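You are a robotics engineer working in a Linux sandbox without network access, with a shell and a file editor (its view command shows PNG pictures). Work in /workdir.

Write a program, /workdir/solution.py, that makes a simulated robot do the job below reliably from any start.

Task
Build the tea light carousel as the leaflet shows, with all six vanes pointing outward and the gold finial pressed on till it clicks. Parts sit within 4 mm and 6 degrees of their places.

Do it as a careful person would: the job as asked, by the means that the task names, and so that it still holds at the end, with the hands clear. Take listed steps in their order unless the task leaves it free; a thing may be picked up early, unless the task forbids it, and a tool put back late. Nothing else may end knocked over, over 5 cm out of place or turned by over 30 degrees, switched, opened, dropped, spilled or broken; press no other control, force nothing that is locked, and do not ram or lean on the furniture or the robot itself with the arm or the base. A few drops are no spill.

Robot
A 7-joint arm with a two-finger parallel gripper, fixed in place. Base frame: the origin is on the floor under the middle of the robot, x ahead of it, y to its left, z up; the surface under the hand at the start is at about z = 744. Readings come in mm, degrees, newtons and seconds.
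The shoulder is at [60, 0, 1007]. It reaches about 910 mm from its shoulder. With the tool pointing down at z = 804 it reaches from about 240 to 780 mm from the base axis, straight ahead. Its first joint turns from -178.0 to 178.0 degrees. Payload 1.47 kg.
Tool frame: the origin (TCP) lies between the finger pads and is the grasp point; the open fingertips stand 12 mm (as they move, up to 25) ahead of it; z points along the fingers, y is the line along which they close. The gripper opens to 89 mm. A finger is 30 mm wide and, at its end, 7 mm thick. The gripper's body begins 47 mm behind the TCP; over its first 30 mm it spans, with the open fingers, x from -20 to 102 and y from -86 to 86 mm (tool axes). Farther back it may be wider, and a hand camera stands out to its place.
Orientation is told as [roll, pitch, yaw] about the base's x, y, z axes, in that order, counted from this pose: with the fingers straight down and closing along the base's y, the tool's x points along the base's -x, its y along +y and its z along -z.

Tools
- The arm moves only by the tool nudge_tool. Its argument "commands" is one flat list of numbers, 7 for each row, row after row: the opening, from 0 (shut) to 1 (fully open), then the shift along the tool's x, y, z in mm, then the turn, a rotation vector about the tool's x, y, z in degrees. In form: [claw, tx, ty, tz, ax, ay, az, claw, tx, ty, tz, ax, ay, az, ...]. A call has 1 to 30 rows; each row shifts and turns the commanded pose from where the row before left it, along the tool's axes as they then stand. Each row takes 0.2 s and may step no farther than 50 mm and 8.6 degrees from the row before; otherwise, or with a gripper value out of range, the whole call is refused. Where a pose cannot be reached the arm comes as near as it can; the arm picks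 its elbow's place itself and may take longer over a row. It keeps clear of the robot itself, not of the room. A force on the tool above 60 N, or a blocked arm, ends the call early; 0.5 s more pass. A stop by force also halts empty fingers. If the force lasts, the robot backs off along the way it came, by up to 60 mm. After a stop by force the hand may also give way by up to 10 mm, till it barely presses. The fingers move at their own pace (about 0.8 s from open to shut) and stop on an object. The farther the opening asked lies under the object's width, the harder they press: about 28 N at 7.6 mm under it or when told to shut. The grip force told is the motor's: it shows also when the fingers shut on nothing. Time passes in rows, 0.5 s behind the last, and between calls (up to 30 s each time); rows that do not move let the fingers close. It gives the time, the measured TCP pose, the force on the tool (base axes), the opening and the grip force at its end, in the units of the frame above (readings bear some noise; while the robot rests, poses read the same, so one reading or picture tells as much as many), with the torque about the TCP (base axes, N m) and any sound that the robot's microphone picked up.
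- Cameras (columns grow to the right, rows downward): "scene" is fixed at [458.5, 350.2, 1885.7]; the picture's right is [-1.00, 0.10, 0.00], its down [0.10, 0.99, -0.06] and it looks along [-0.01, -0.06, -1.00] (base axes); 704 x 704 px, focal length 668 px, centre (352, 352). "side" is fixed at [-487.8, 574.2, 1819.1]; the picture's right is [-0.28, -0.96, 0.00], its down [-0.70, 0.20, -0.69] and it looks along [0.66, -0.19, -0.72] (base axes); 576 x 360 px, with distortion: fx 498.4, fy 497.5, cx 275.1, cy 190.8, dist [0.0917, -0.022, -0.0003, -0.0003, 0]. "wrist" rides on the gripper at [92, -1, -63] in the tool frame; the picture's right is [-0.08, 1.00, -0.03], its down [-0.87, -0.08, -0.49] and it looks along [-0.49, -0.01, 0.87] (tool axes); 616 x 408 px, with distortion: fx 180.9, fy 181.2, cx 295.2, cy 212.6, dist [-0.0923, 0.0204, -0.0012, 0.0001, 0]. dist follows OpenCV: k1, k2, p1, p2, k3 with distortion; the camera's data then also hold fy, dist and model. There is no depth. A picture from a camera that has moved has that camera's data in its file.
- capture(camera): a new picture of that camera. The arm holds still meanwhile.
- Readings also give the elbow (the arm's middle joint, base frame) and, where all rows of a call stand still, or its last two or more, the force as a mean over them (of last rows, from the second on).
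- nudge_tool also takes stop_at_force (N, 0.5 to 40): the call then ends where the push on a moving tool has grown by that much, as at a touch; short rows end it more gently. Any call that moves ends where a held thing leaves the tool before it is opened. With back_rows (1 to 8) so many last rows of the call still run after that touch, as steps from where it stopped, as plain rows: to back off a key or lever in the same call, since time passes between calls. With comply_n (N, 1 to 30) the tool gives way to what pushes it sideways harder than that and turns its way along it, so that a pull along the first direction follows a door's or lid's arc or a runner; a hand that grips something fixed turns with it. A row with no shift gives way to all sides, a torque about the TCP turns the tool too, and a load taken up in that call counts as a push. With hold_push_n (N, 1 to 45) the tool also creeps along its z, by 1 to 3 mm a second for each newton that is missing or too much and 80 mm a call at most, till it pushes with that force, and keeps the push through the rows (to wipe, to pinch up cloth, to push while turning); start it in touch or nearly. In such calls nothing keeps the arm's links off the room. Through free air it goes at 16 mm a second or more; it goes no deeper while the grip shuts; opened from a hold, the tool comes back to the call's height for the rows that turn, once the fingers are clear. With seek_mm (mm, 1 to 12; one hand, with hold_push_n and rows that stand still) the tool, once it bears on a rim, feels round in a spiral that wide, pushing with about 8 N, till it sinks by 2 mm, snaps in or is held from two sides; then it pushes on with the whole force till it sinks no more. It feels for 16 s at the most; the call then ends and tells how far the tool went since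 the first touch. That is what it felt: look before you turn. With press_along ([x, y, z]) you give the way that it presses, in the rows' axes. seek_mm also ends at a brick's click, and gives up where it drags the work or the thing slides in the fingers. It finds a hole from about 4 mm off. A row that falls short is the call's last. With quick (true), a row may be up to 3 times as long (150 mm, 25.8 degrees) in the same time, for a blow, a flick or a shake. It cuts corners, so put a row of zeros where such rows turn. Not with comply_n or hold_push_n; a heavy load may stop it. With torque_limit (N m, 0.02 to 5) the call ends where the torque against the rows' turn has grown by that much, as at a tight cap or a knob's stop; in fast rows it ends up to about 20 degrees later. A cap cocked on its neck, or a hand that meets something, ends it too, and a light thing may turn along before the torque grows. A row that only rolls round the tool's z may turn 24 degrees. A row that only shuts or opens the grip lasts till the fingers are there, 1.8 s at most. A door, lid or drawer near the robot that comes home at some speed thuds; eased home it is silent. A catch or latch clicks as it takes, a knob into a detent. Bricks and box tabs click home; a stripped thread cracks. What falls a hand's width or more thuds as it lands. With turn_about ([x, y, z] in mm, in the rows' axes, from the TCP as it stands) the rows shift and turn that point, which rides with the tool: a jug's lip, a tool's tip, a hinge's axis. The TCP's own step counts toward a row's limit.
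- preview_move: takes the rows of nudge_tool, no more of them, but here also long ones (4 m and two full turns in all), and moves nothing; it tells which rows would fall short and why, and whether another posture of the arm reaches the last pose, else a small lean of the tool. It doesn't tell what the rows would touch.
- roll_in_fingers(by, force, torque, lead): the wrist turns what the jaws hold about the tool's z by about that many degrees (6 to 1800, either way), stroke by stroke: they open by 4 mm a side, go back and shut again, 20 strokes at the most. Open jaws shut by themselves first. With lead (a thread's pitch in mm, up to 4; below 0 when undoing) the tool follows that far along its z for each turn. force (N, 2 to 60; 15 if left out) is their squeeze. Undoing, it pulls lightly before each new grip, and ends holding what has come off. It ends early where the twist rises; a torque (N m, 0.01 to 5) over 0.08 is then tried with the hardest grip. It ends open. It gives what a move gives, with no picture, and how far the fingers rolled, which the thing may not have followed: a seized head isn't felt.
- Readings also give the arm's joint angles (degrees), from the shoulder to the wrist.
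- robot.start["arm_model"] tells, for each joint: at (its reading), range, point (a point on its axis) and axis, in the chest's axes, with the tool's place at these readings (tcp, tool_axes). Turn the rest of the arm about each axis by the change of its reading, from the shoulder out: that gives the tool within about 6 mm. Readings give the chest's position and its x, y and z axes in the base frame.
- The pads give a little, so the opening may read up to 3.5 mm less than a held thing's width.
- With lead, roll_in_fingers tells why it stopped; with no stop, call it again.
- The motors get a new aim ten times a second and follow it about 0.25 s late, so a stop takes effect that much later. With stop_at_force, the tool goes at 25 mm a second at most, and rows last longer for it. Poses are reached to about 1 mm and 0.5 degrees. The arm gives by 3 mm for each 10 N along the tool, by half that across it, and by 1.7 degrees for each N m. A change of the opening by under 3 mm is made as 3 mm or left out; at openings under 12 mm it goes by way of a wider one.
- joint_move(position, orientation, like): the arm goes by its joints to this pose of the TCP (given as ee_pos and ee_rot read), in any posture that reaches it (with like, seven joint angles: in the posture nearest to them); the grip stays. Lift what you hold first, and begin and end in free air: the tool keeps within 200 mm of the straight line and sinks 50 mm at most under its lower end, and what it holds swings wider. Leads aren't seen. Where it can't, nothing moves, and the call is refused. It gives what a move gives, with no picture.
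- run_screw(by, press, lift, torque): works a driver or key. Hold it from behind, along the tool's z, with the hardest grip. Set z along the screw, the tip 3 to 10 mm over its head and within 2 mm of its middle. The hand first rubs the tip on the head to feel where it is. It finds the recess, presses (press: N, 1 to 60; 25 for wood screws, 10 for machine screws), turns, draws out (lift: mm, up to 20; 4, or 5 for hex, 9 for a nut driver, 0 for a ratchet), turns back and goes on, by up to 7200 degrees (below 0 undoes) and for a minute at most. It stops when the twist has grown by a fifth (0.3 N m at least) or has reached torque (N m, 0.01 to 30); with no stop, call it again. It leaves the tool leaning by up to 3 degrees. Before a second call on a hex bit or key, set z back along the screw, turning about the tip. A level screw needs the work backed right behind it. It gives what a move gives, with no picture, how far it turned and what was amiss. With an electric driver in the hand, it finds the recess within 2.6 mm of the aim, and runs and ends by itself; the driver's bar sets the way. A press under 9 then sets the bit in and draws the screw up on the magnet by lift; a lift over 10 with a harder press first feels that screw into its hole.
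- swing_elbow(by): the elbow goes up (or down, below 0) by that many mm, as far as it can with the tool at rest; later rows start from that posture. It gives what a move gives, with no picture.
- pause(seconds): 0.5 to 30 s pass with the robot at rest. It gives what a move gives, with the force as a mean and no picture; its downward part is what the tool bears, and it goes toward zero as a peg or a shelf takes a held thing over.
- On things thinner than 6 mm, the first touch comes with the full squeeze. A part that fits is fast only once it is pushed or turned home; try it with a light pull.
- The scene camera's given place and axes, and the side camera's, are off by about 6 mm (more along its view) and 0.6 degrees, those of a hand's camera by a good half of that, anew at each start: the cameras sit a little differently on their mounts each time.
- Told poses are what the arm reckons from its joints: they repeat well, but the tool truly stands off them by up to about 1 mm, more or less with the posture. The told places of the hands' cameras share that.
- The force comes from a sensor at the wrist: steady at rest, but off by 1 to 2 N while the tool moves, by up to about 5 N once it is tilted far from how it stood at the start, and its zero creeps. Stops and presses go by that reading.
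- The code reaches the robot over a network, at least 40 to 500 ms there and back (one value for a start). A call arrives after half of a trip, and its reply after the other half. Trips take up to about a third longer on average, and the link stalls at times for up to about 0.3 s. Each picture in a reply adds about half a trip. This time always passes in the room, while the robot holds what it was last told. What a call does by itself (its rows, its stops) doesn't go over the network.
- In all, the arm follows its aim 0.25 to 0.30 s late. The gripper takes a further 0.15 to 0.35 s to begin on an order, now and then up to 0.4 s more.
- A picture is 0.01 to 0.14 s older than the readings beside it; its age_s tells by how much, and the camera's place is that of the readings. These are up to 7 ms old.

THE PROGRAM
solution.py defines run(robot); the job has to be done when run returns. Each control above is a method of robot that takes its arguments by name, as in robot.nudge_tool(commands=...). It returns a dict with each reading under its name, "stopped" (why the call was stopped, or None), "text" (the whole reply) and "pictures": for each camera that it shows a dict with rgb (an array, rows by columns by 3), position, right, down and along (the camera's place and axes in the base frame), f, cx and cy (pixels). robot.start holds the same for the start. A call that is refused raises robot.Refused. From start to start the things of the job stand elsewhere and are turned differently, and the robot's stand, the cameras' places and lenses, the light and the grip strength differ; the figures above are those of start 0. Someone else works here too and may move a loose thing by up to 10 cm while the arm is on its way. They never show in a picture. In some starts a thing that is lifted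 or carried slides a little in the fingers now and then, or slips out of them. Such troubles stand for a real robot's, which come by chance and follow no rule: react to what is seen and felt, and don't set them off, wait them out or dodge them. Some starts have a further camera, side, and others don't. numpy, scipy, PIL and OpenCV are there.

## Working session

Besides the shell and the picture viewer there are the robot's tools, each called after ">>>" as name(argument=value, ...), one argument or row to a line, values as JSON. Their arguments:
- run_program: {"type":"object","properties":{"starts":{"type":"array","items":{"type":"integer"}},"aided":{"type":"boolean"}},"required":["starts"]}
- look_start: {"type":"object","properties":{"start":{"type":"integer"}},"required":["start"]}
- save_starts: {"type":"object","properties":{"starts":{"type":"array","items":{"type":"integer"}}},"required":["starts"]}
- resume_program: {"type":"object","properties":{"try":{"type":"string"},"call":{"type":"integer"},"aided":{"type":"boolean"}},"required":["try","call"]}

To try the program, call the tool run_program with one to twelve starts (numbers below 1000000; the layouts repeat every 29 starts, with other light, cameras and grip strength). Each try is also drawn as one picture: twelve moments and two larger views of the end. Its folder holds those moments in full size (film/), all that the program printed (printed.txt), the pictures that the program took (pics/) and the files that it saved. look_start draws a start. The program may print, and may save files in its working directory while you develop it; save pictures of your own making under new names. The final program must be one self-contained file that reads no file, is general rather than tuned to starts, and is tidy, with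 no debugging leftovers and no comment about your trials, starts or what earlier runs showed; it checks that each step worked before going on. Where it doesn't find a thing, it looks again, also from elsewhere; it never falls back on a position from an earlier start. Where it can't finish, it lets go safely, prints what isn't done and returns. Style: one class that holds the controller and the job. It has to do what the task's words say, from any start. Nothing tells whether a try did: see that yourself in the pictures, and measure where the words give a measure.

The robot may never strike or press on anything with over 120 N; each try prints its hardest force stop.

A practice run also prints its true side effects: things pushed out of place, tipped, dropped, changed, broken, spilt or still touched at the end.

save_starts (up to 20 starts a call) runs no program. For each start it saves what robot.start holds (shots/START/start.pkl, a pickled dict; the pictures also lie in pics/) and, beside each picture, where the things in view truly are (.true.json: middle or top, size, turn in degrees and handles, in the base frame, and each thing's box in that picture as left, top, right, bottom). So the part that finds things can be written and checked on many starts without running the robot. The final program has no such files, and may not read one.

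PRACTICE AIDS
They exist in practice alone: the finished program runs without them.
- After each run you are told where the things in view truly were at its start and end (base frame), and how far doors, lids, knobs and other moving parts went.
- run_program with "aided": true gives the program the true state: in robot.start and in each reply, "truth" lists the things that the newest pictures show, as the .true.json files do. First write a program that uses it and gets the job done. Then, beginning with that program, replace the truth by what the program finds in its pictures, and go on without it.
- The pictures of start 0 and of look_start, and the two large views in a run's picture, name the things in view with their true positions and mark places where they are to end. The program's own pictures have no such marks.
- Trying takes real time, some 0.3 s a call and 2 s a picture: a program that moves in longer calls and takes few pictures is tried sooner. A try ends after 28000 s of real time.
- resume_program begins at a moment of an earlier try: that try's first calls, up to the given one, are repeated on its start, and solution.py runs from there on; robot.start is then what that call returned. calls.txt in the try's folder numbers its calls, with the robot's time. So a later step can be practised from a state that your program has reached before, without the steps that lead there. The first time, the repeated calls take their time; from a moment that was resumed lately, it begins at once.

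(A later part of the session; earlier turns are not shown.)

>>> run_program(
  starts=[78,79,80,81,83,84,85,86,107,108,109,110],
)

```text
start 78: the program ran to its end; ended at 1153 s after 667 calls; force stops 0; side effects: none; picture: runs/044_start78/film.png
truly, at the start (base frame, mm): carousel base middle [488.0, -60.0, 766.0], turned -86.0 degrees; tea light middle [526.0, 474.0, 750.0], turned 1.0 degrees; tea light middle [538.0, -413.0, 750.0], turned 130.0 degrees; tea light middle [433.0, -245.0, 750.0], turned -176.0 degrees; tea light middle [367.0, -153.0, 750.0], turned 149.0 degrees; carousel spindle middle [555.0, -263.0, 847.0], turned -93.0 degrees; turntable middle [319.0, 185.0, 756.0], turned -129.0 degrees; fir tree middle [310.0, -179.0, 770.0], turned 144.0 degrees; fir tree middle [421.0, -328.0, 770.0], turned -105.0 degrees; fir tree middle [592.0, -172.0, 770.0], turned 63.0 degrees; fir tree middle [537.0, -200.0, 770.0], turned 96.0 degrees; vane hub middle [626.0, -485.0, 750.0], turned 133.0 degrees; wooden vane middle [387.0, 496.0, 749.0], turned -100.0 degrees; wooden vane middle [427.0, 330.0, 768.0], turned 27.0 degrees; wooden vane middle [450.0, 284.0, 768.0], turned 27.0 degrees; wooden vane middle [279.0, 358.0, 749.0], turned -63.0 degrees
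truly, at the end (base frame, mm): carousel base middle [488.0, -60.0, 766.0], turned -86.0 degrees; tea light middle [426.0, -7.0, 769.0], turned 5.0 degrees; tea light middle [435.0, -122.0, 769.0], turned 31.0 degrees; tea light middle [542.0, 1.0, 769.0], turned -81.0 degrees; tea light middle [550.0, -113.0, 769.0], turned -132.0 degrees; carousel spindle middle [488.0, -61.0, 860.0], turned -72.0 degrees; turntable middle [489.0, -60.0, 813.0], turned -56.0 degrees; fir tree middle [470.0, -33.0, 834.0], turned -46.0 degrees; fir tree middle [461.0, -79.0, 834.0], turned -130.0 degrees; fir tree middle [508.0, -88.0, 834.0], turned -8.0 degrees; fir tree middle [516.0, -42.0, 834.0], turned 99.0 degrees; vane hub middle [489.0, -61.0, 938.0], turned -55.0 degrees; wooden vane middle [554.0, -56.0, 946.0], turned 5.0 degrees; wooden vane middle [525.0, -115.0, 946.0], turned -55.0 degrees; wooden vane middle [452.0, -7.0, 946.0], turned 125.0 degrees; wooden vane middle [424.0, -66.0, 946.0], turned -175.0 degrees

start 79: the program ran to its end; ended at 1234 s after 667 calls; force stops 0; side effects: none; picture: runs/044_start79/film.png
truly, at the start (base frame, mm): carousel base middle [424.0, 157.0, 757.0], turned -96.0 degrees; tea light middle [336.0, -340.0, 741.0], turned 126.0 degrees; tea light middle [558.0, -288.0, 741.0], turned 79.0 degrees; tea light middle [600.0, 492.0, 741.0], turned 38.0 degrees; tea light middle [741.0, -238.0, 741.0], turned 30.0 degrees; carousel spindle middle [446.0, -85.0, 837.0], turned -108.0 degrees; turntable middle [289.0, 330.0, 746.0], turned 62.0 degrees; fir tree middle [580.0, -233.0, 761.0], turned 168.0 degrees; fir tree middle [626.0, -20.0, 761.0], turned -152.0 degrees; fir tree middle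 [364.0, 7.0, 761.0], turned 94.0 degrees; fir tree middle [552.0, -119.0, 761.0], turned 159.0 degrees; vane hub middle [335.0, -212.0, 741.0], turned 166.0 degrees; wooden vane middle [538.0, 587.0, 740.0], turned -60.0 degrees; wooden vane middle [659.0, 397.0, 740.0], turned 20.0 degrees; wooden vane middle [259.0, 457.0, 740.0], turned -15.0 degrees; wooden vane middle [454.0, 399.0, 740.0], turned 68.0 degrees
truly, at the end (base frame, mm): carousel base middle [424.0, 157.0, 757.0], turned -96.0 degrees; tea light middle [487.0, 208.0, 760.0], turned -106.0 degrees; tea light middle [475.0, 93.0, 760.0], turned -16.0 degrees; tea light middle [360.0, 105.0, 760.0], turned -119.0 degrees; tea light middle [373.0, 220.0, 760.0], turned 177.0 degrees; carousel spindle middle [424.0, 157.0, 850.0], turned -94.0 degrees; turntable middle [424.0, 157.0, 804.0], turned -26.0 degrees; fir tree middle [410.0, 127.0, 824.0], turned 173.0 degrees; fir tree middle [394.0, 172.0, 824.0], turned 61.0 degrees; fir tree middle [439.0, 188.0, 824.0], turned 162.0 degrees; fir tree middle [454.0, 143.0, 824.0], turned 108.0 degrees; vane hub middle [425.0, 157.0, 927.0], turned -54.0 degrees; wooden vane middle [452.0, 216.0, 935.0], turned 66.0 degrees; wooden vane middle [361.0, 151.0, 935.0], turned -174.0 degrees; wooden vane middle [462.0, 105.0, 935.0], turned -54.0 degrees; wooden vane middle [398.0, 99.0, 936.0], turned -114.0 degrees

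start 80: the program ran to its end; ended at 1105 s after 625 calls; force stops 0; side effects: none; picture: runs/044_start80/film.png
truly, at the start (base frame, mm): carousel base middle [458.0, 245.0, 770.0], turned -63.0 degrees; tea light middle [579.0, -39.0, 754.0], turned -146.0 degrees; tea light middle [152.0, 456.0, 754.0], turned -139.0 degrees; tea light middle [600.0, 329.0, 754.0], turned 44.0 degrees; tea light middle [320.0, 141.0, 754.0], turned 28.0 degrees; carousel spindle middle [568.0, 121.0, 850.0], turned -27.0 degrees; turntable middle [246.0, 368.0, 760.0], turned 27.0 degrees; fir tree middle [844.0, -66.0, 774.0], turned 61.0 degrees; fir tree middle [705.0, 144.0, 774.0], turned -176.0 degrees; fir tree middle [729.0, -50.0, 774.0], turned -7.0 degrees; fir tree middle [646.0, 81.0, 774.0], turned 113.0 degrees; vane hub middle [691.0, 212.0, 754.0], turned -154.0 degrees; wooden vane middle [379.0, 685.0, 753.0], turned 128.0 degrees; wooden vane middle [476.0, 540.0, 753.0], turned -54.0 degrees; wooden vane middle [215.0, 721.0, 753.0], turned -180.0 degrees; wooden vane middle [147.0, 566.0, 753.0], turned -123.0 degrees
truly, at the end (base frame, mm): carousel base middle [458.0, 245.0, 770.0], turned -63.0 degrees; tea light middle [432.0, 168.0, 773.0], turned -128.0 degrees; tea light middle [380.0, 270.0, 773.0], turned -138.0 degrees; tea light middle [483.0, 322.0, 773.0], turned 113.0 degrees; tea light middle [534.0, 220.0, 773.0], turned -14.0 degrees; carousel spindle middle [457.0, 244.0, 863.0], turned -36.0 degrees; turntable middle [457.0, 245.0, 817.0], turned -110.0 degrees; fir tree middle [446.0, 213.0, 837.0], turned 174.0 degrees; fir tree middle [488.0, 233.0, 837.0], turned 59.0 degrees; fir tree middle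 [426.0, 256.0, 837.0], turned -103.0 degrees; fir tree middle [469.0, 276.0, 837.0], turned -101.0 degrees; vane hub middle [458.0, 244.0, 940.0], turned -80.0 degrees; wooden vane middle [507.0, 285.0, 948.0], turned 40.0 degrees; wooden vane middle [408.0, 203.0, 947.0], turned -140.0 degrees; wooden vane middle [469.0, 181.0, 947.0], turned -80.0 degrees; wooden vane middle [397.0, 267.0, 948.0], turned 160.0 degrees

start 81: the program ran to its end; ended at 1129 s after 622 calls; force stops 0; side effects: none; picture: runs/044_start81/film.png
truly, at the start (base frame, mm): carousel base middle [559.0, -5.0, 759.0], turned 84.0 degrees; tea light middle [617.0, -225.0, 742.0], turned -159.0 degrees; tea light middle [490.0, -335.0, 742.0], turned -178.0 degrees; tea light middle [303.0, 50.0, 742.0], turned 102.0 degrees; tea light middle [415.0, -154.0, 742.0], turned 82.0 degrees; carousel spindle middle [503.0, -233.0, 842.0], turned 85.0 degrees; turntable middle [351.0, 160.0, 748.0], turned 132.0 degrees; fir tree middle [330.0, -83.0, 763.0], turned 147.0 degrees; fir tree middle [633.0, -308.0, 763.0], turned -149.0 degrees; fir tree middle [405.0, -220.0, 763.0], turned 48.0 degrees; fir tree middle [338.0, -248.0, 763.0], turned 80.0 degrees; vane hub middle [273.0, 360.0, 742.0], turned 146.0 degrees; wooden vane middle [596.0, 481.0, 741.0], turned 34.0 degrees; wooden vane middle [503.0, 366.0, 761.0], turned 20.0 degrees; wooden vane middle [730.0, 337.0, 741.0], turned 4.0 degrees; wooden vane middle [376.0, 450.0, 741.0], turned 103.0 degrees
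truly, at the end (base frame, mm): carousel base middle [559.0, -5.0, 759.0], turned 84.0 degrees; tea light middle [494.0, -58.0, 762.0], turned -132.0 degrees; tea light middle [506.0, 60.0, 762.0], turned -151.0 degrees; tea light middle [625.0, 48.0, 762.0], turned -163.0 degrees; tea light middle [613.0, -71.0, 762.0], turned 3.0 degrees; carousel spindle middle [559.0, -5.0, 856.0], turned 128.0 degrees; turntable middle [559.0, -5.0, 808.0], turned 128.0 degrees; fir tree middle [587.0, 16.0, 829.0], turned 139.0 degrees; fir tree middle [533.0, -26.0, 829.0], turned -9.0 degrees; fir tree middle [538.0, 22.0, 829.0], turned -128.0 degrees; fir tree middle [581.0, -33.0, 829.0], turned -16.0 degrees; vane hub middle [560.0, -5.0, 936.0], turned -24.0 degrees; wooden vane middle [552.0, 62.0, 944.0], turned 96.0 degrees; wooden vane middle [614.0, 34.0, 944.0], turned 36.0 degrees; wooden vane middle [498.0, 22.0, 944.0], turned 156.0 degrees; wooden vane middle [505.0, -45.0, 944.0], turned -144.0 degrees

start 83: the program ran to its end; ended at 1064 s after 620 calls; force stops 0; side effects: none; picture: runs/044_start83/film.png
truly, at the start (base frame, mm): carousel base middle [495.0, -3.0, 770.0], turned 31.0 degrees; tea light middle [261.0, 102.0, 753.0], turned -87.0 degrees; tea light middle [632.0, -192.0, 753.0], turned -177.0 degrees; tea light middle [489.0, -344.0, 753.0], turned -103.0 degrees; tea light middle [320.0, -76.0, 753.0], turned -122.0 degrees; carousel spindle middle [562.0, -186.0, 853.0], turned -152.0 degrees; turntable middle [316.0, 249.0, 759.0], turned -31.0 degrees; fir tree middle [358.0, -409.0, 774.0], turned -118.0 degrees; fir tree middle [654.0, 5.0, 774.0], turned 178.0 degrees; fir tree middle [471.0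, -243.0, 774.0], turned 32.0 degrees; fir tree middle [693.0, -360.0, 774.0], turned 49.0 degrees; vane hub middle [293.0, 343.0, 753.0], turned -58.0 degrees; wooden vane middle [481.0, 487.0, 752.0], turned -74.0 degrees; wooden vane middle [356.0, 500.0, 752.0], turned 118.0 degrees; wooden vane middle [476.0, 323.0, 772.0], turned 1.0 degrees; wooden vane middle [577.0, 409.0, 752.0], turned 95.0 degrees
truly, at the end (base frame, mm): carousel base middle [495.0, -3.0, 770.0], turned 31.0 degrees; tea light middle [576.0, -25.0, 773.0], turned -76.0 degrees; tea light middle [413.0, 18.0, 773.0], turned -162.0 degrees; tea light middle [474.0, -85.0, 773.0], turned -153.0 degrees; tea light middle [515.0, 78.0, 773.0], turned -107.0 degrees; carousel spindle middle [494.0, -3.0, 866.0], turned -132.0 degrees; turntable middle [494.0, -3.0, 818.0], turned -45.0 degrees; fir tree middle [470.0, -27.0, 839.0], turned 77.0 degrees; fir tree middle [518.0, -27.0, 839.0], turned 59.0 degrees; fir tree middle [519.0, 21.0, 839.0], turned 148.0 degrees; fir tree middle [470.0, 21.0, 839.0], turned -27.0 degrees; vane hub middle [494.0, -3.0, 946.0], turned 171.0 degrees; wooden vane middle [428.0, 8.0, 954.0], turned 171.0 degrees; wooden vane middle [470.0, 60.0, 954.0], turned 111.0 degrees; wooden vane middle [451.0, -54.0, 954.0], turned -129.0 degrees; wooden vane middle [536.0, 49.0, 954.0], turned 51.0 degrees

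start 84: the program ran to its end; ended at 1215 s after 671 calls; force stops 0; side effects: none; picture: runs/044_start84/film.png
truly, at the start (base frame, mm): carousel base middle [514.0, 358.0, 759.0], turned -35.0 degrees; tea light middle [466.0, 179.0, 742.0], turned -68.0 degrees; tea light middle [556.0, 201.0, 742.0], turned 52.0 degrees; tea light middle [138.0, 382.0, 742.0], turned 40.0 degrees; tea light middle [533.0, 88.0, 742.0], turned -6.0 degrees; carousel spindle middle [674.0, 229.0, 838.0], turned -93.0 degrees; turntable middle [330.0, 229.0, 748.0], turned 151.0 degrees; fir tree middle [776.0, 307.0, 762.0], turned -119.0 degrees; fir tree middle [733.0, -10.0, 762.0], turned 176.0 degrees; fir tree middle [661.0, 112.0, 762.0], turned 83.0 degrees; fir tree middle [596.0, 50.0, 762.0], turned 112.0 degrees; vane hub middle [783.0, 122.0, 742.0], turned 52.0 degrees; wooden vane middle [49.0, 541.0, 742.0], turned 15.0 degrees; wooden vane middle [341.0, 767.0, 742.0], turned -118.0 degrees; wooden vane middle [167.0, 736.0, 742.0], turned 146.0 degrees; wooden vane middle [254.0, 431.0, 742.0], turned 50.0 degrees
truly, at the end (base frame, mm): carousel base middle [514.0, 358.0, 759.0], turned -35.0 degrees; tea light middle [528.0, 279.0, 762.0], turned -130.0 degrees; tea light middle [594.0, 372.0, 762.0], turned 95.0 degrees; tea light middle [501.0, 438.0, 762.0], turned 121.0 degrees; tea light middle [434.0, 345.0, 762.0], turned 63.0 degrees; carousel spindle middle [515.0, 359.0, 852.0], turned -147.0 degrees; turntable middle [515.0, 359.0, 805.0], turned -4.0 degrees; fir tree middle [482.0, 361.0, 826.0], turned -122.0 degrees; fir tree middle [512.0, 326.0, 826.0], turned -172.0 degrees; fir tree middle [548.0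, 357.0, 825.0], turned -70.0 degrees; fir tree middle [517.0, 392.0, 825.0], turned -102.0 degrees; vane hub middle [515.0, 360.0, 929.0], turned -43.0 degrees; wooden vane middle [468.0, 404.0, 936.0], turned 137.0 degrees; wooden vane middle [453.0, 341.0, 937.0], turned -163.0 degrees; wooden vane middle [577.0, 378.0, 936.0], turned 17.0 degrees; wooden vane middle [562.0, 316.0, 936.0], turned -43.0 degrees

start 85: the program ran to its end; ended at 1275 s after 650 calls; force stops 0; side effects: none; picture: runs/044_start85/film.png
truly, at the start (base frame, mm): carousel base middle [555.0, 281.0, 768.0], turned 41.0 degrees; tea light middle [740.0, 159.0, 752.0], turned -168.0 degrees; tea light middle [704.0, -116.0, 752.0], turned -141.0 degrees; tea light middle [765.0, -80.0, 752.0], turned -31.0 degrees; tea light middle [566.0, 9.0, 752.0], turned 44.0 degrees; carousel spindle middle [678.0, 42.0, 848.0], turned -109.0 degrees; turntable middle [281.0, 239.0, 758.0], turned -153.0 degrees; fir tree middle [802.0, 113.0, 772.0], turned 89.0 degrees; fir tree middle [479.0, 8.0, 772.0], turned -22.0 degrees; fir tree middle [529.0, -36.0, 772.0], turned -120.0 degrees; fir tree middle [664.0, 146.0, 772.0], turned -29.0 degrees; vane hub middle [225.0, 317.0, 752.0], turned -71.0 degrees; wooden vane middle [436.0, 571.0, 751.0], turned -100.0 degrees; wooden vane middle [164.0, 619.0, 751.0], turned 27.0 degrees; wooden vane middle [95.0, 439.0, 751.0], turned -160.0 degrees; wooden vane middle [257.0, 409.0, 751.0], turned -73.0 degrees
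truly, at the end (base frame, mm): carousel base middle [555.0, 281.0, 768.0], turned 41.0 degrees; tea light middle [549.0, 201.0, 771.0], turned -168.0 degrees; tea light middle [560.0, 363.0, 771.0], turned -117.0 degrees; tea light middle [474.0, 287.0, 771.0], turned 29.0 degrees; tea light middle [636.0, 276.0, 771.0], turned 146.0 degrees; carousel spindle middle [555.0, 282.0, 862.0], turned -139.0 degrees; turntable middle [555.0, 282.0, 815.0], turned 159.0 degrees; fir tree middle [544.0, 251.0, 836.0], turned -160.0 degrees; fir tree middle [567.0, 314.0, 835.0], turned 95.0 degrees; fir tree middle [524.0, 294.0, 835.0], turned -17.0 degrees; fir tree middle [586.0, 271.0, 835.0], turned -5.0 degrees; vane hub middle [556.0, 283.0, 939.0], turned -37.0 degrees; wooden vane middle [563.0, 348.0, 946.0], turned 83.0 degrees; wooden vane middle [548.0, 219.0, 947.0], turned -97.0 degrees; wooden vane middle [504.0, 322.0, 947.0], turned 143.0 degrees; wooden vane middle [496.0, 258.0, 947.0], turned -157.0 degrees

start 86: the program ran to its end; ended at 1185 s after 669 calls; force stops 0; side effects: none; picture: runs/044_start86/film.png
truly, at the start (base frame, mm): carousel base middle [390.0, 366.0, 757.0], turned -54.0 degrees; tea light middle [672.0, 11.0, 741.0], turned 91.0 degrees; tea light middle [616.0, 36.0, 741.0], turned -166.0 degrees; tea light middle [34.0, 542.0, 741.0], turned -153.0 degrees; tea light middle [578.0, 410.0, 741.0], turned -171.0 degrees; carousel spindle middle [547.0, 222.0, 836.0], turned -66.0 degrees; turntable middle [290.0, 204.0, 747.0], turned -33.0 degrees; fir tree middle [574.0, 96.0, 761.0], turned 38.0 degrees; fir tree middle [630.0, 188.0, 761.0], turned 161.0 degrees; fir tree middle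 [560.0, -31.0, 761.0], turned 91.0 degrees; fir tree middle [729.0, 182.0, 761.0], turned -172.0 degrees; vane hub middle [436.0, 134.0, 741.0], turned 28.0 degrees; wooden vane middle [165.0, 740.0, 740.0], turned 98.0 degrees; wooden vane middle [107.0, 498.0, 740.0], turned 50.0 degrees; wooden vane middle [-55.0, 667.0, 741.0], turned -158.0 degrees; wooden vane middle [242.0, 600.0, 740.0], turned 83.0 degrees
truly, at the end (base frame, mm): carousel base middle [390.0, 366.0, 757.0], turned -54.0 degrees; tea light middle [311.0, 379.0, 760.0], turned 149.0 degrees; tea light middle [469.0, 353.0, 760.0], turned 124.0 degrees; tea light middle [403.0, 445.0, 760.0], turned -42.0 degrees; tea light middle [378.0, 288.0, 760.0], turned -178.0 degrees; carousel spindle middle [390.0, 367.0, 849.0], turned -120.0 degrees; turntable middle [390.0, 367.0, 803.0], turned -85.0 degrees; fir tree middle [387.0, 400.0, 823.0], turned 132.0 degrees; fir tree middle [393.0, 335.0, 823.0], turned -4.0 degrees; fir tree middle [423.0, 370.0, 823.0], turned 139.0 degrees; fir tree middle [358.0, 364.0, 823.0], turned 103.0 degrees; vane hub middle [390.0, 367.0, 924.0], turned -66.0 degrees; wooden vane middle [428.0, 418.0, 932.0], turned 54.0 degrees; wooden vane middle [365.0, 425.0, 932.0], turned 114.0 degrees; wooden vane middle [416.0, 309.0, 932.0], turned -66.0 degrees; wooden vane middle [453.0, 360.0, 932.0], turned -6.0 degrees

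start 107: the program ran to its end; ended at 1482 s after 667 calls; force stops 0; side effects: none; picture: runs/044_start107/film.png
truly, at the start (base frame, mm): carousel base middle [488.0, -60.0, 766.0], turned -86.0 degrees; tea light middle [526.0, 474.0, 750.0], turned 1.0 degrees; tea light middle [538.0, -413.0, 750.0], turned 130.0 degrees; tea light middle [433.0, -245.0, 750.0], turned -176.0 degrees; tea light middle [367.0, -153.0, 750.0], turned 149.0 degrees; carousel spindle middle [555.0, -263.0, 847.0], turned -93.0 degrees; turntable middle [319.0, 185.0, 756.0], turned -129.0 degrees; fir tree middle [310.0, -179.0, 770.0], turned 144.0 degrees; fir tree middle [421.0, -328.0, 770.0], turned -105.0 degrees; fir tree middle [592.0, -172.0, 770.0], turned 63.0 degrees; fir tree middle [537.0, -200.0, 770.0], turned 96.0 degrees; vane hub middle [626.0, -485.0, 750.0], turned 133.0 degrees; wooden vane middle [393.0, 494.0, 749.0], turned -97.0 degrees; wooden vane middle [427.0, 330.0, 768.0], turned 27.0 degrees; wooden vane middle [450.0, 284.0, 768.0], turned 27.0 degrees; wooden vane middle [278.0, 361.0, 749.0], turned -61.0 degrees
truly, at the end (base frame, mm): carousel base middle [488.0, -60.0, 766.0], turned -86.0 degrees; tea light middle [426.0, -6.0, 769.0], turned 64.0 degrees; tea light middle [434.0, -122.0, 769.0], turned 30.0 degrees; tea light middle [543.0, 2.0, 769.0], turned -95.0 degrees; tea light middle [550.0, -115.0, 769.0], turned -116.0 degrees; carousel spindle middle [489.0, -61.0, 860.0], turned -102.0 degrees; turntable middle [489.0, -61.0, 813.0], turned -54.0 degrees; fir tree middle [509.0, -88.0, 833.0], turned 148.0 degrees; fir tree middle [469.0, -34.0, 834.0], turned 142.0 degrees; fir tree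 middle [516.0, -41.0, 834.0], turned 85.0 degrees; fir tree middle [462.0, -80.0, 834.0], turned 3.0 degrees; vane hub middle [489.0, -61.0, 938.0], turned 21.0 degrees; wooden vane middle [550.0, -38.0, 946.0], turned 21.0 degrees; wooden vane middle [540.0, -102.0, 945.0], turned -39.0 degrees; wooden vane middle [500.0, 3.0, 946.0], turned 81.0 degrees; wooden vane middle [428.0, -84.0, 946.0], turned -159.0 degrees

start 108: the program ran to its end; ended at 1413 s after 689 calls; force stops 0; side effects: none; picture: runs/044_start108/film.png
truly, at the start (base frame, mm): carousel base middle [424.0, 157.0, 757.0], turned -96.0 degrees; tea light middle [336.0, -340.0, 741.0], turned 126.0 degrees; tea light middle [558.0, -288.0, 741.0], turned 79.0 degrees; tea light middle [600.0, 492.0, 741.0], turned 38.0 degrees; tea light middle [741.0, -238.0, 741.0], turned 30.0 degrees; carousel spindle middle [446.0, -85.0, 837.0], turned -108.0 degrees; turntable middle [289.0, 330.0, 746.0], turned 62.0 degrees; fir tree middle [580.0, -233.0, 761.0], turned 168.0 degrees; fir tree middle [626.0, -20.0, 761.0], turned -152.0 degrees; fir tree middle [364.0, 7.0, 761.0], turned 94.0 degrees; fir tree middle [552.0, -119.0, 761.0], turned 159.0 degrees; vane hub middle [335.0, -212.0, 741.0], turned 166.0 degrees; wooden vane middle [546.0, 589.0, 740.0], turned -57.0 degrees; wooden vane middle [659.0, 397.0, 740.0], turned 19.0 degrees; wooden vane middle [260.0, 458.0, 740.0], turned -16.0 degrees; wooden vane middle [455.0, 400.0, 740.0], turned 68.0 degrees
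truly, at the end (base frame, mm): carousel base middle [424.0, 157.0, 757.0], turned -96.0 degrees; tea light middle [487.0, 208.0, 760.0], turned -113.0 degrees; tea light middle [475.0, 93.0, 760.0], turned 73.0 degrees; tea light middle [360.0, 105.0, 760.0], turned 153.0 degrees; tea light middle [373.0, 220.0, 760.0], turned 4.0 degrees; carousel spindle middle [424.0, 157.0, 850.0], turned -94.0 degrees; turntable middle [424.0, 157.0, 804.0], turned -22.0 degrees; fir tree middle [394.0, 169.0, 824.0], turned 65.0 degrees; fir tree middle [412.0, 126.0, 824.0], turned 6.0 degrees; fir tree middle [455.0, 145.0, 824.0], turned 71.0 degrees; fir tree middle [437.0, 187.0, 824.0], turned -125.0 degrees; vane hub middle [425.0, 157.0, 927.0], turned -51.0 degrees; wooden vane middle [448.0, 218.0, 935.0], turned 69.0 degrees; wooden vane middle [361.0, 147.0, 935.0], turned -171.0 degrees; wooden vane middle [401.0, 97.0, 935.0], turned -111.0 degrees; wooden vane middle [465.0, 107.0, 935.0], turned -51.0 degrees

start 109: the program ran to its end; ended at 1218 s after 660 calls; force stops 0; side effects: none; picture: runs/044_start109/film.png
truly, at the start (base frame, mm): carousel base middle [458.0, 245.0, 770.0], turned -63.0 degrees; tea light middle [579.0, -39.0, 754.0], turned -146.0 degrees; tea light middle [152.0, 456.0, 754.0], turned -139.0 degrees; tea light middle [600.0, 329.0, 754.0], turned 44.0 degrees; tea light middle [320.0, 141.0, 754.0], turned 28.0 degrees; carousel spindle middle [568.0, 121.0, 850.0], turned -27.0 degrees; turntable middle [246.0, 368.0, 760.0], turned 27.0 degrees; fir tree middle [844.0, -66.0, 774.0], turned 61.0 degrees; fir tree middle [705.0, 144.0, 774.0], turned -176.0 degrees; fir tree middle [729.0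, -50.0, 774.0], turned -7.0 degrees; fir tree middle [646.0, 81.0, 774.0], turned 113.0 degrees; vane hub middle [691.0, 212.0, 754.0], turned -154.0 degrees; wooden vane middle [375.0, 685.0, 753.0], turned 132.0 degrees; wooden vane middle [476.0, 540.0, 753.0], turned -56.0 degrees; wooden vane middle [215.0, 725.0, 753.0], turned -179.0 degrees; wooden vane middle [150.0, 564.0, 753.0], turned -125.0 degrees
truly, at the end (base frame, mm): carousel base middle [458.0, 245.0, 770.0], turned -63.0 degrees; tea light middle [432.0, 167.0, 773.0], turned -148.0 degrees; tea light middle [380.0, 270.0, 773.0], turned 170.0 degrees; tea light middle [482.0, 321.0, 773.0], turned 102.0 degrees; tea light middle [534.0, 219.0, 773.0], turned 27.0 degrees; carousel spindle middle [458.0, 246.0, 863.0], turned -18.0 degrees; turntable middle [458.0, 246.0, 817.0], turned -109.0 degrees; fir tree middle [447.0, 215.0, 837.0], turned 162.0 degrees; fir tree middle [489.0, 235.0, 837.0], turned 58.0 degrees; fir tree middle [426.0, 256.0, 837.0], turned -97.0 degrees; fir tree middle [468.0, 277.0, 836.0], turned 165.0 degrees; vane hub middle [458.0, 247.0, 940.0], turned -30.0 degrees; wooden vane middle [513.0, 280.0, 947.0], turned 30.0 degrees; wooden vane middle [402.0, 214.0, 948.0], turned -150.0 degrees; wooden vane middle [402.0, 278.0, 947.0], turned 150.0 degrees; wooden vane middle [458.0, 182.0, 948.0], turned -90.0 degrees

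start 110: the program ran to its end; ended at 1267 s after 670 calls; force stops 0; side effects: none; picture: runs/044_start110/film.png
truly, at the start (base frame, mm): carousel base middle [559.0, -5.0, 759.0], turned 84.0 degrees; tea light middle [617.0, -225.0, 742.0], turned -159.0 degrees; tea light middle [490.0, -335.0, 742.0], turned -178.0 degrees; tea light middle [303.0, 50.0, 742.0], turned 102.0 degrees; tea light middle [415.0, -154.0, 742.0], turned 82.0 degrees; carousel spindle middle [503.0, -233.0, 842.0], turned 85.0 degrees; turntable middle [351.0, 160.0, 748.0], turned 132.0 degrees; fir tree middle [330.0, -83.0, 763.0], turned 147.0 degrees; fir tree middle [633.0, -308.0, 763.0], turned -149.0 degrees; fir tree middle [405.0, -220.0, 763.0], turned 48.0 degrees; fir tree middle [338.0, -248.0, 763.0], turned 80.0 degrees; vane hub middle [273.0, 360.0, 742.0], turned 146.0 degrees; wooden vane middle [599.0, 482.0, 741.0], turned 31.0 degrees; wooden vane middle [503.0, 366.0, 761.0], turned 20.0 degrees; wooden vane middle [733.0, 339.0, 741.0], turned 5.0 degrees; wooden vane middle [370.0, 449.0, 742.0], turned 98.0 degrees
truly, at the end (base frame, mm): carousel base middle [559.0, -5.0, 759.0], turned 84.0 degrees; tea light middle [494.0, -58.0, 762.0], turned -131.0 degrees; tea light middle [506.0, 61.0, 762.0], turned -159.0 degrees; tea light middle [625.0, 48.0, 762.0], turned 114.0 degrees; tea light middle [613.0, -70.0, 762.0], turned 139.0 degrees; carousel spindle middle [559.0, -5.0, 856.0], turned 129.0 degrees; turntable middle [559.0, -5.0, 808.0], turned 137.0 degrees; fir tree middle [583.0, 21.0, 829.0], turned 123.0 degrees; fir tree middle [536.0, -30.0, 829.0], turned -13.0 degrees; fir tree middle [534.0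, 18.0, 829.0], turned -123.0 degrees; fir tree middle [585.0, -28.0, 829.0], turned -7.0 degrees; vane hub middle [560.0, -5.0, 936.0], turned -33.0 degrees; wooden vane middle [499.0, -35.0, 944.0], turned -153.0 degrees; wooden vane middle [564.0, 62.0, 944.0], turned 87.0 degrees; wooden vane middle [504.0, 32.0, 944.0], turned 147.0 degrees; wooden vane middle [555.0, -72.0, 944.0], turned -93.0 degrees
```

```bash
cd /workdir && dev/q 044 2>&1 | head -150; cat dev/ends
```

```text
## 044_start107
tree 216 PD; fini 390 PD; fini 401 recognise finial {} True 0.78 [ 426. -311. 752.] [14.53 -8.81 0. ] 0.0
vane 444 PD; vane 636 lean [ 2.55 -0.06 188.18]
vane 650 lean [ 2.19 -1.23 188.47]
vane 664 lean [ 0.93 -0.78 188.14]
vane END None cpu 176 real 1419
## 044_start108
fini 404 bearer [ 0.78 -0.5 -0.7 ] [ 0.35 -1.29 -0.77] tilt [-0.82 -0.63] [0.43 0.4 ]
vane 422 PD; vane 441 PD; vane 490 PD; vane 539 PD; vane 672 lean [ 1.65 2.39 187.14]
vane 686 lean [ 0.54 1.04 187.29]
vane END None cpu 192 real 1375
## 044_start109
tree  ! 215 left the tool [] [-1.0, 1.2, -0.1]
tree 227 recognise tree {} True 0.84 [657. 29. 759.] [-14.23 23.96 12.47] -0.15
tree 281 feel False off [0.85 0.57 6.87] F [0.9, -0.3, 1.4]
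tree 347 feel False off [ 0.06 -0.04 7.08] F [-1.7, -0.6, 0.2]
vane 499 PD; vane 630 lean [ 2.09 2.35 185.85]
vane 644 lean [ -0.4 2.28 185.63]
vane 657 lean [ -0.04 1.95 185.68]
vane END None cpu 169 real 1302
## 044_start110
tree 277 inhand True [4.04 0.09 4.07] [-0.77 -5.68 0.38] [-0.53 0.27] 0.42
tree 279 inhand False [ 0.29 0.08 -0.1 ] [-0.08 -0.19 0.05] [-0.05 0.08] 0.15
tree 281 feel False off [ 0.42 0.31 11.81] F [0.3, -0.1, 1.4]
tree tree (2 to go): the tree met something over its seat.
tree 282 PD; tree 287 feel False off [ 0.35 -0.66 21.39] F [-0.6, 0.3, 0.8]
vane 470 PD; vane 490 PD; vane 653 lean [ 3.3 0.28 192.97]
vane 667 lean [ 0.08 -0.08 193.13]
vane END None cpu 179 real 1343
## 044_start78
fini 369 PD; vane 422 PD; vane 502 PD; vane 636 lean [ 2.56 -0.8 187.95]
vane 650 lean [ 2.04 -0.75 188.04]
vane 664 lean [ 0.34 -0.7 187.99]
vane END None cpu 174 real 1252
## 044_start79
tea tea light (4 to go): a tea light is not where it was seen.
vane 417 PD; vane 436 PD; vane 518 PD; vane 650 lean [ 3.05 1.73 186.93]
vane 664 lean [ 0.88 0.88 187.06]
vane END None cpu 175 real 1322
## 044_start80
tree 230 feel False off [0.49 0.11 6.52] F [0.5, 0.4, -0.3]
tree 328 feel False off [ 0.19 -0.48 7.1 ] F [0.2, -0.2, 1.2]
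vane 477 PD; vane 608 lean [ 2.21 0.88 185.75]
vane 622 lean [ 0.08 -0.76 186.22]
vane END None cpu 167 real 1235
## 044_start81
 5 sight 0.53 [546.73 -11.79 742.3 ] [ 0.24 0.31 39.22]
tree 287 feel False off [0.3 0.92 6.46] F [0.3, -0.5, -0.2]
fini 394 bearer [-0.13 0.24 0.05] [ 0.07 -0.01 -1.31] tilt [ 0.02 -0.04] [0.5 0.5]
vane 440 PD; vane 443 feel False off [ 0.01 -0.02 6.1 ] F [0.9, -0.5, -0.2]
vane 605 lean [ 3.48 0.44 193.91]
vane 619 lean [ 0.67 0.04 193.7 ]
vane END None cpu 169 real 1252
## 044_start83
turn 171 recognise turntable {} True 0.59 [326. 184. 747.] [ 10.39 -64.64 1.68] 0.998
fini 383 seat 0.74 [-0.3 0.28 2.27] [ 0.57 0.19 -0.74]
vane 462 PD; vane 603 lean [ 3.2 0.54 192.73]
vane 617 lean [ -0.33 0.76 192.67]
vane END None cpu 160 real 1201
## 044_start84
fini 366 PD; vane 420 PD; vane 471 PD; vane 640 lean [ 2.72 1.5 185.43]
vane 654 lean [ 1.27 1.98 185.61]
vane 668 lean [ 0.8 1.8 185.59]
vane END None cpu 164 real 1264
## 044_start85
fini 369 NOT ALONGSIDE
vane 471 PD; vane 550 PD; vane 621 lean [ 0.58 3.3 185.83]
vane 634 lean [ 0.2 2.49 185.77]
vane 647 lean [ 1.23 1.58 186.07]
vane END None cpu 172 real 1343
## 044_start86
vane 415 travel [108. 74. -40. 42. -3. 71. -6.] planned [ 97. 70. -11. 40. -32. 75. 2.]
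vane 473 feel False off [ 0.12 0.79 11.93] F [-0.9, 0.1, 1.2]
vane 517 DRAG [235.69 557.55 751.95]
vane 600 NOT ALONGSIDE
vane 624 lean [ 2.46 2.55 182.93]
vane 638 lean [ 2.2 1.7 183.02]
vane 652 lean [ 2.24 0.82 182.58]
vane 666 lean [ 0.45 0.69 182.9 ]
vane END None cpu 174 real 1318
#!/usr/bin/env python3
# montage of the last film frame round the carousel
exec(open('/workdir/dev/tl.py').read())
ims=[]
for d in sorted(glob.glob('/workdir/runs/%03d_*'%int(sys.argv[1]))):
    im=cv2.imread(sorted(glob.glob(d+'/film/*.png'))[-1]);v=View(dict(json.load(open(sorted(glob.glob(d+'/pics/*scene.json'))[0])),rgb=im[:,:,::-1]))
    m=cv2.GaussianBlur((v.paints['red']*v.table_mask()).astype(np.float32),(0,0),25);y,x=np.unravel_index(m.argmax(),m.shape)
    z=1.5;im=cv2.warpAffine(im,np.array([[z,0,150-z*x],[0,z,160-z*y]]),(300,300),flags=cv2.INTER_CUBIC)
    cv2.putText(im,d.split('_')[-1],(3,14),0,0.5,(0,255,255));ims.append(im)
cv2.imwrite('/workdir/v/a.png',mont(ims,min(4,len(ims))))
```

```bash
cd /workdir && dev/ends 44; dev/w 44 110 262 312; echo; dev/w 44 86 462 486
```

```text
264 recognise tree {} True 0.937 [ 405. -220. 735.] [ 0.15 -0.39 -0.03] 1.0
264 plan True 8.47 az -47 z [-0.3 0.32 -0.9 ] gc 0.3 cpu 1.9
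267 feel True off [ 0.1 0.26 -0.42] F [-0.7, 0.7, 0.6]
268 fingers 0.0 21.4 28.0 F [-0.7, 0.6, 0.9]
277 inhand True [4.04 0.09 4.07] [-0.77 -5.68 0.38] [-0.53 0.27] 0.42
279 inhand False [ 0.29 0.08 -0.1 ] [-0.08 -0.19 0.05] [-0.05 0.08] 0.15
279 bearer [0.44 0.28 0.26] [-0.35 -0.5 -0.31] tilt [1.71 0.05] [0.84 0.83]
281 feel False off [ 0.42 0.31 11.81] F [0.3, -0.1, 1.4]
tree (2 to go): the tree met something over its seat.
282 feel True off [-0.68 0.39 0.32] F [0.1, 0.0, -0.2]
282 PUTDOWN
287 feel False off [ 0.35 -0.66 21.39] F [-0.6, 0.3, 0.8]
288 fingers 55.73 56.2 0.0 F [-0.7, 0.5, 0.7]
291 survey {}
291 ===== tree
291 plan True 8.24 az -75 z [-0.11 0.42 -0.9 ] gc 0.3 cpu 1.7
296 recognise tree {} True 0.943 [ 401. -344. 735.] [ 0.46 8.56 -0.04] 1.0
296 plan True 8.24 az -75 z [-0.11 0.42 -0.9 ] gc 0.3 cpu 1.9
299 feel True off [-0.16 0.36 -0.57] F [-0.7, 0.8, 0.7]
300 fingers 0.0 21.4 28.1 F [-0.7, 0.7, 1.0]
311 bearer [ 0.14 0.28 -0.17] [-0.43 -1.38 -0.27] tilt [0.33 0.47] [0.83 0.83]

469 bearer [-0.92 -0.12 -0.54] [ 0.2 -0.4 1.68] tilt [0.87 0.84] [0.71 0.69]
471 feel True off [ 0.17 -0.28 -0.02] F [-0.2, 0.7, 0.3]
472 bearer [-0.02 -0.09 -0.19] [-0.11 0.26 0.88] tilt [1.11 0.96] [0.7 0.7 0.65]
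473 feel False off [ 0.12 0.79 11.93] F [-0.9, 0.1, 1.2]
474 feel False off [-0.08 -0.71 1.43] F [-0.3, -0.1, 1.4]
475 fingers 17.26 17.6 0.0 F [-0.1, 0.2, 0.6]
480 bearer [-2.19 0.35 0.38] [-0.36 -0.99 1.08] tilt [0.1 1.33] [0.63 0.63]
480 seat 0.77 [ 0.1 -0.16 0.32] [-0.72 2.44 -0.21]
480 ===== vane
480 plan True 13.77 az 29 z [-0.32 0.57 -0.76] gc 2.7 cpu 1.0
486 recognise vane {} True 0.93 [-14. 682. 750.] [ 0.05 -0.42 0.04] 0.75
486 plan True 13.25 az 29 z [-0.32 0.57 -0.76] gc 2.7 cpu 1.1
```

View /workdir/v/a.png

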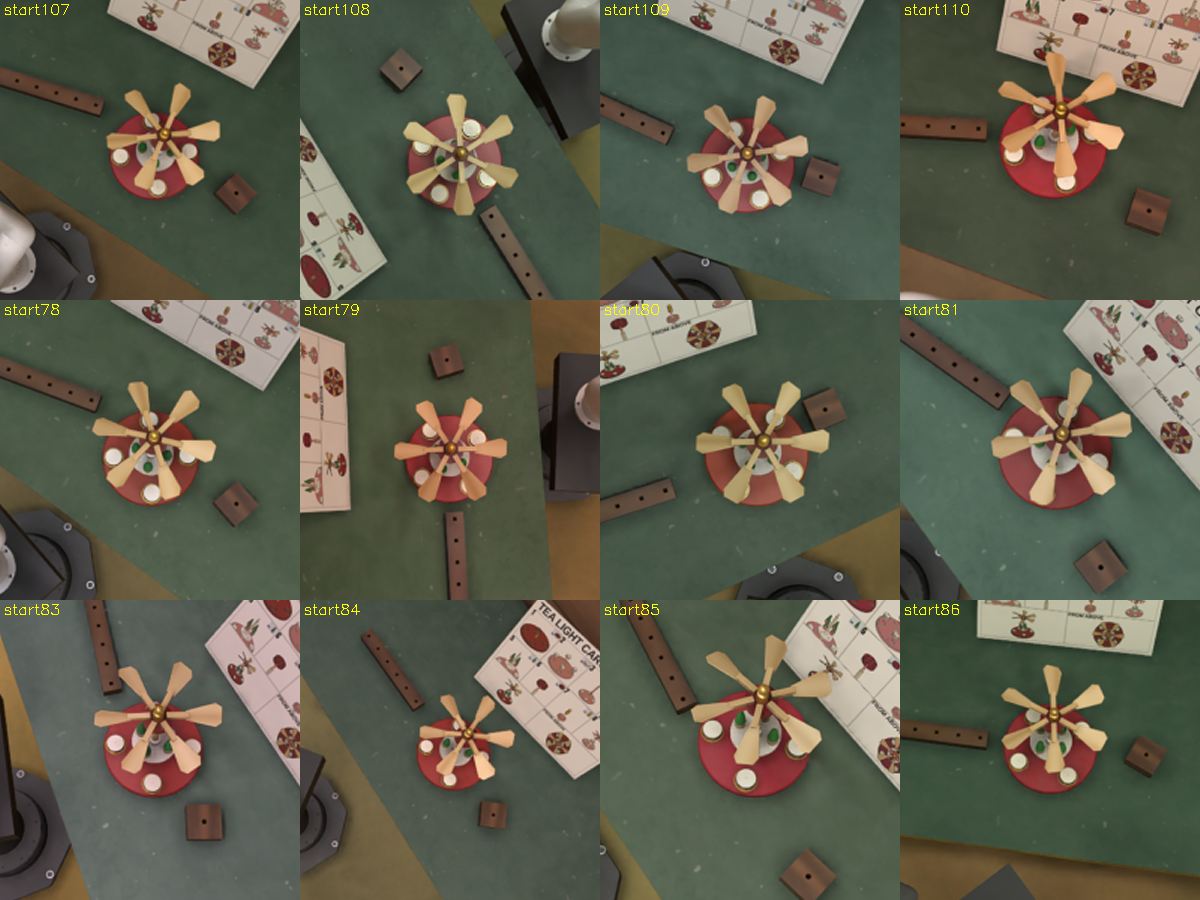

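```bash
cd /workdir && dev/x "
ims=[]
for r,s in [(44,78),(44,79),(44,80),(44,81),(42,82),(44,83),(44,84),(44,85),(44,86)]:
    R=Run((r,s));n=[k for k,e in R.L.items() if e['cam']=='scene' and k>22][0];j,v=R.at(n,'after');L=j.the('leaflet').pose
    a=-L.R[:,1];b=L.R@unit(np.array([156,0,257.]))
    A,B=np.meshgrid(np.arange(-212,212,0.8),np.arange(301,0,-0.8));px=v.project(L.p+A[...,None]*a+B[...,None]*b).astype(np.float32)
    im=cv2.remap(v.rgb,px[...,0],px[...,1],cv2.INTER_CUBIC);im=np.clip(im,0,255).astype(np.uint8)[:,:,::-1].copy();cv2.putText(im,str(s),(3,14),0,0.5,(255,0,0));ims.append(im)
cv2.imwrite('v/a.png',mont(ims,3))
"
```

```text
Traceback (most recent call last):
  File "<string>", line 5, in <module>
    R=Run((r,s));n=[k for k,e in R.L.items() if e['cam']=='scene' and k>22][0];j,v=R.at(n,'after');L=j.the('leaflet').pose
                                                                                                     ~~~~~^^^^^^^^^^^
  File "/tmp/prod.py", line 1117, in the
    raise Trouble(f"the {name} was not found")
Trouble: the leaflet was not found
```

View /workdir/v/a.png

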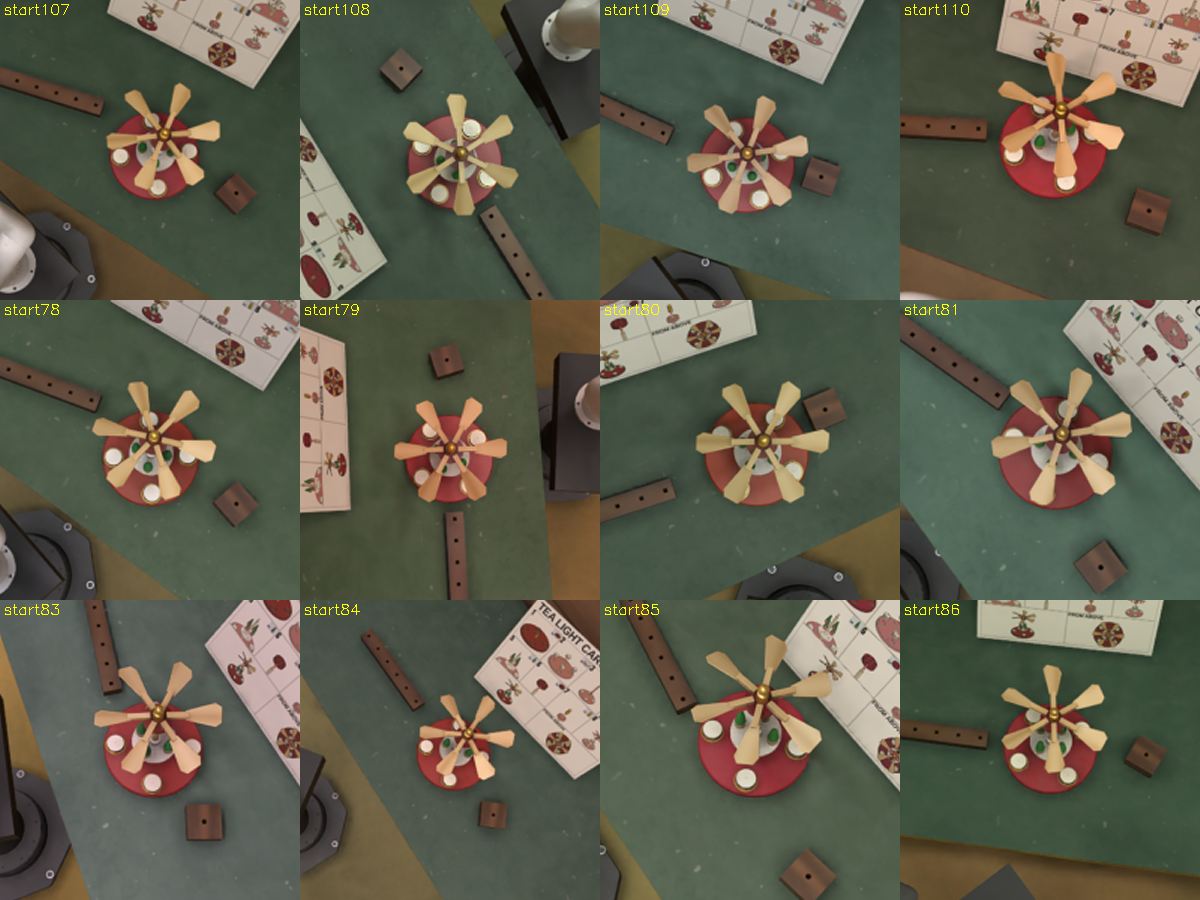

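```bash
cd /workdir && dev/x "
ims=[]
for r,s in [(44,78),(44,79),(44,80),(44,81),(42,82),(44,83),(44,84),(44,85),(44,86)]:
    R=Run((r,s));n=[k for k,e in R.L.items() if e['cam']=='scene'][-1];j,v=R.at(n,'after');L=j.the('leaflet').pose
    a=-L.R[:,1];b=L.R@unit(np.array([156,0,257.]))
    A,B=np.meshgrid(np.arange(-212,212,0.8),np.arange(301,0,-0.8));px=v.project(L.p+A[...,None]*a+B[...,None]*b).astype(np.float32)
    im=cv2.remap(v.rgb,px[...,0],px[...,1],cv2.INTER_CUBIC);im=np.clip(im,0,255).astype(np.uint8)[:,:,::-1].copy();cv2.putText(im,str(s),(3,14),0,0.5,(255,0,0));ims.append(im)
cv2.imwrite('v/leaflets.png',mont(ims,3))
"
```

```text
(no output)
```

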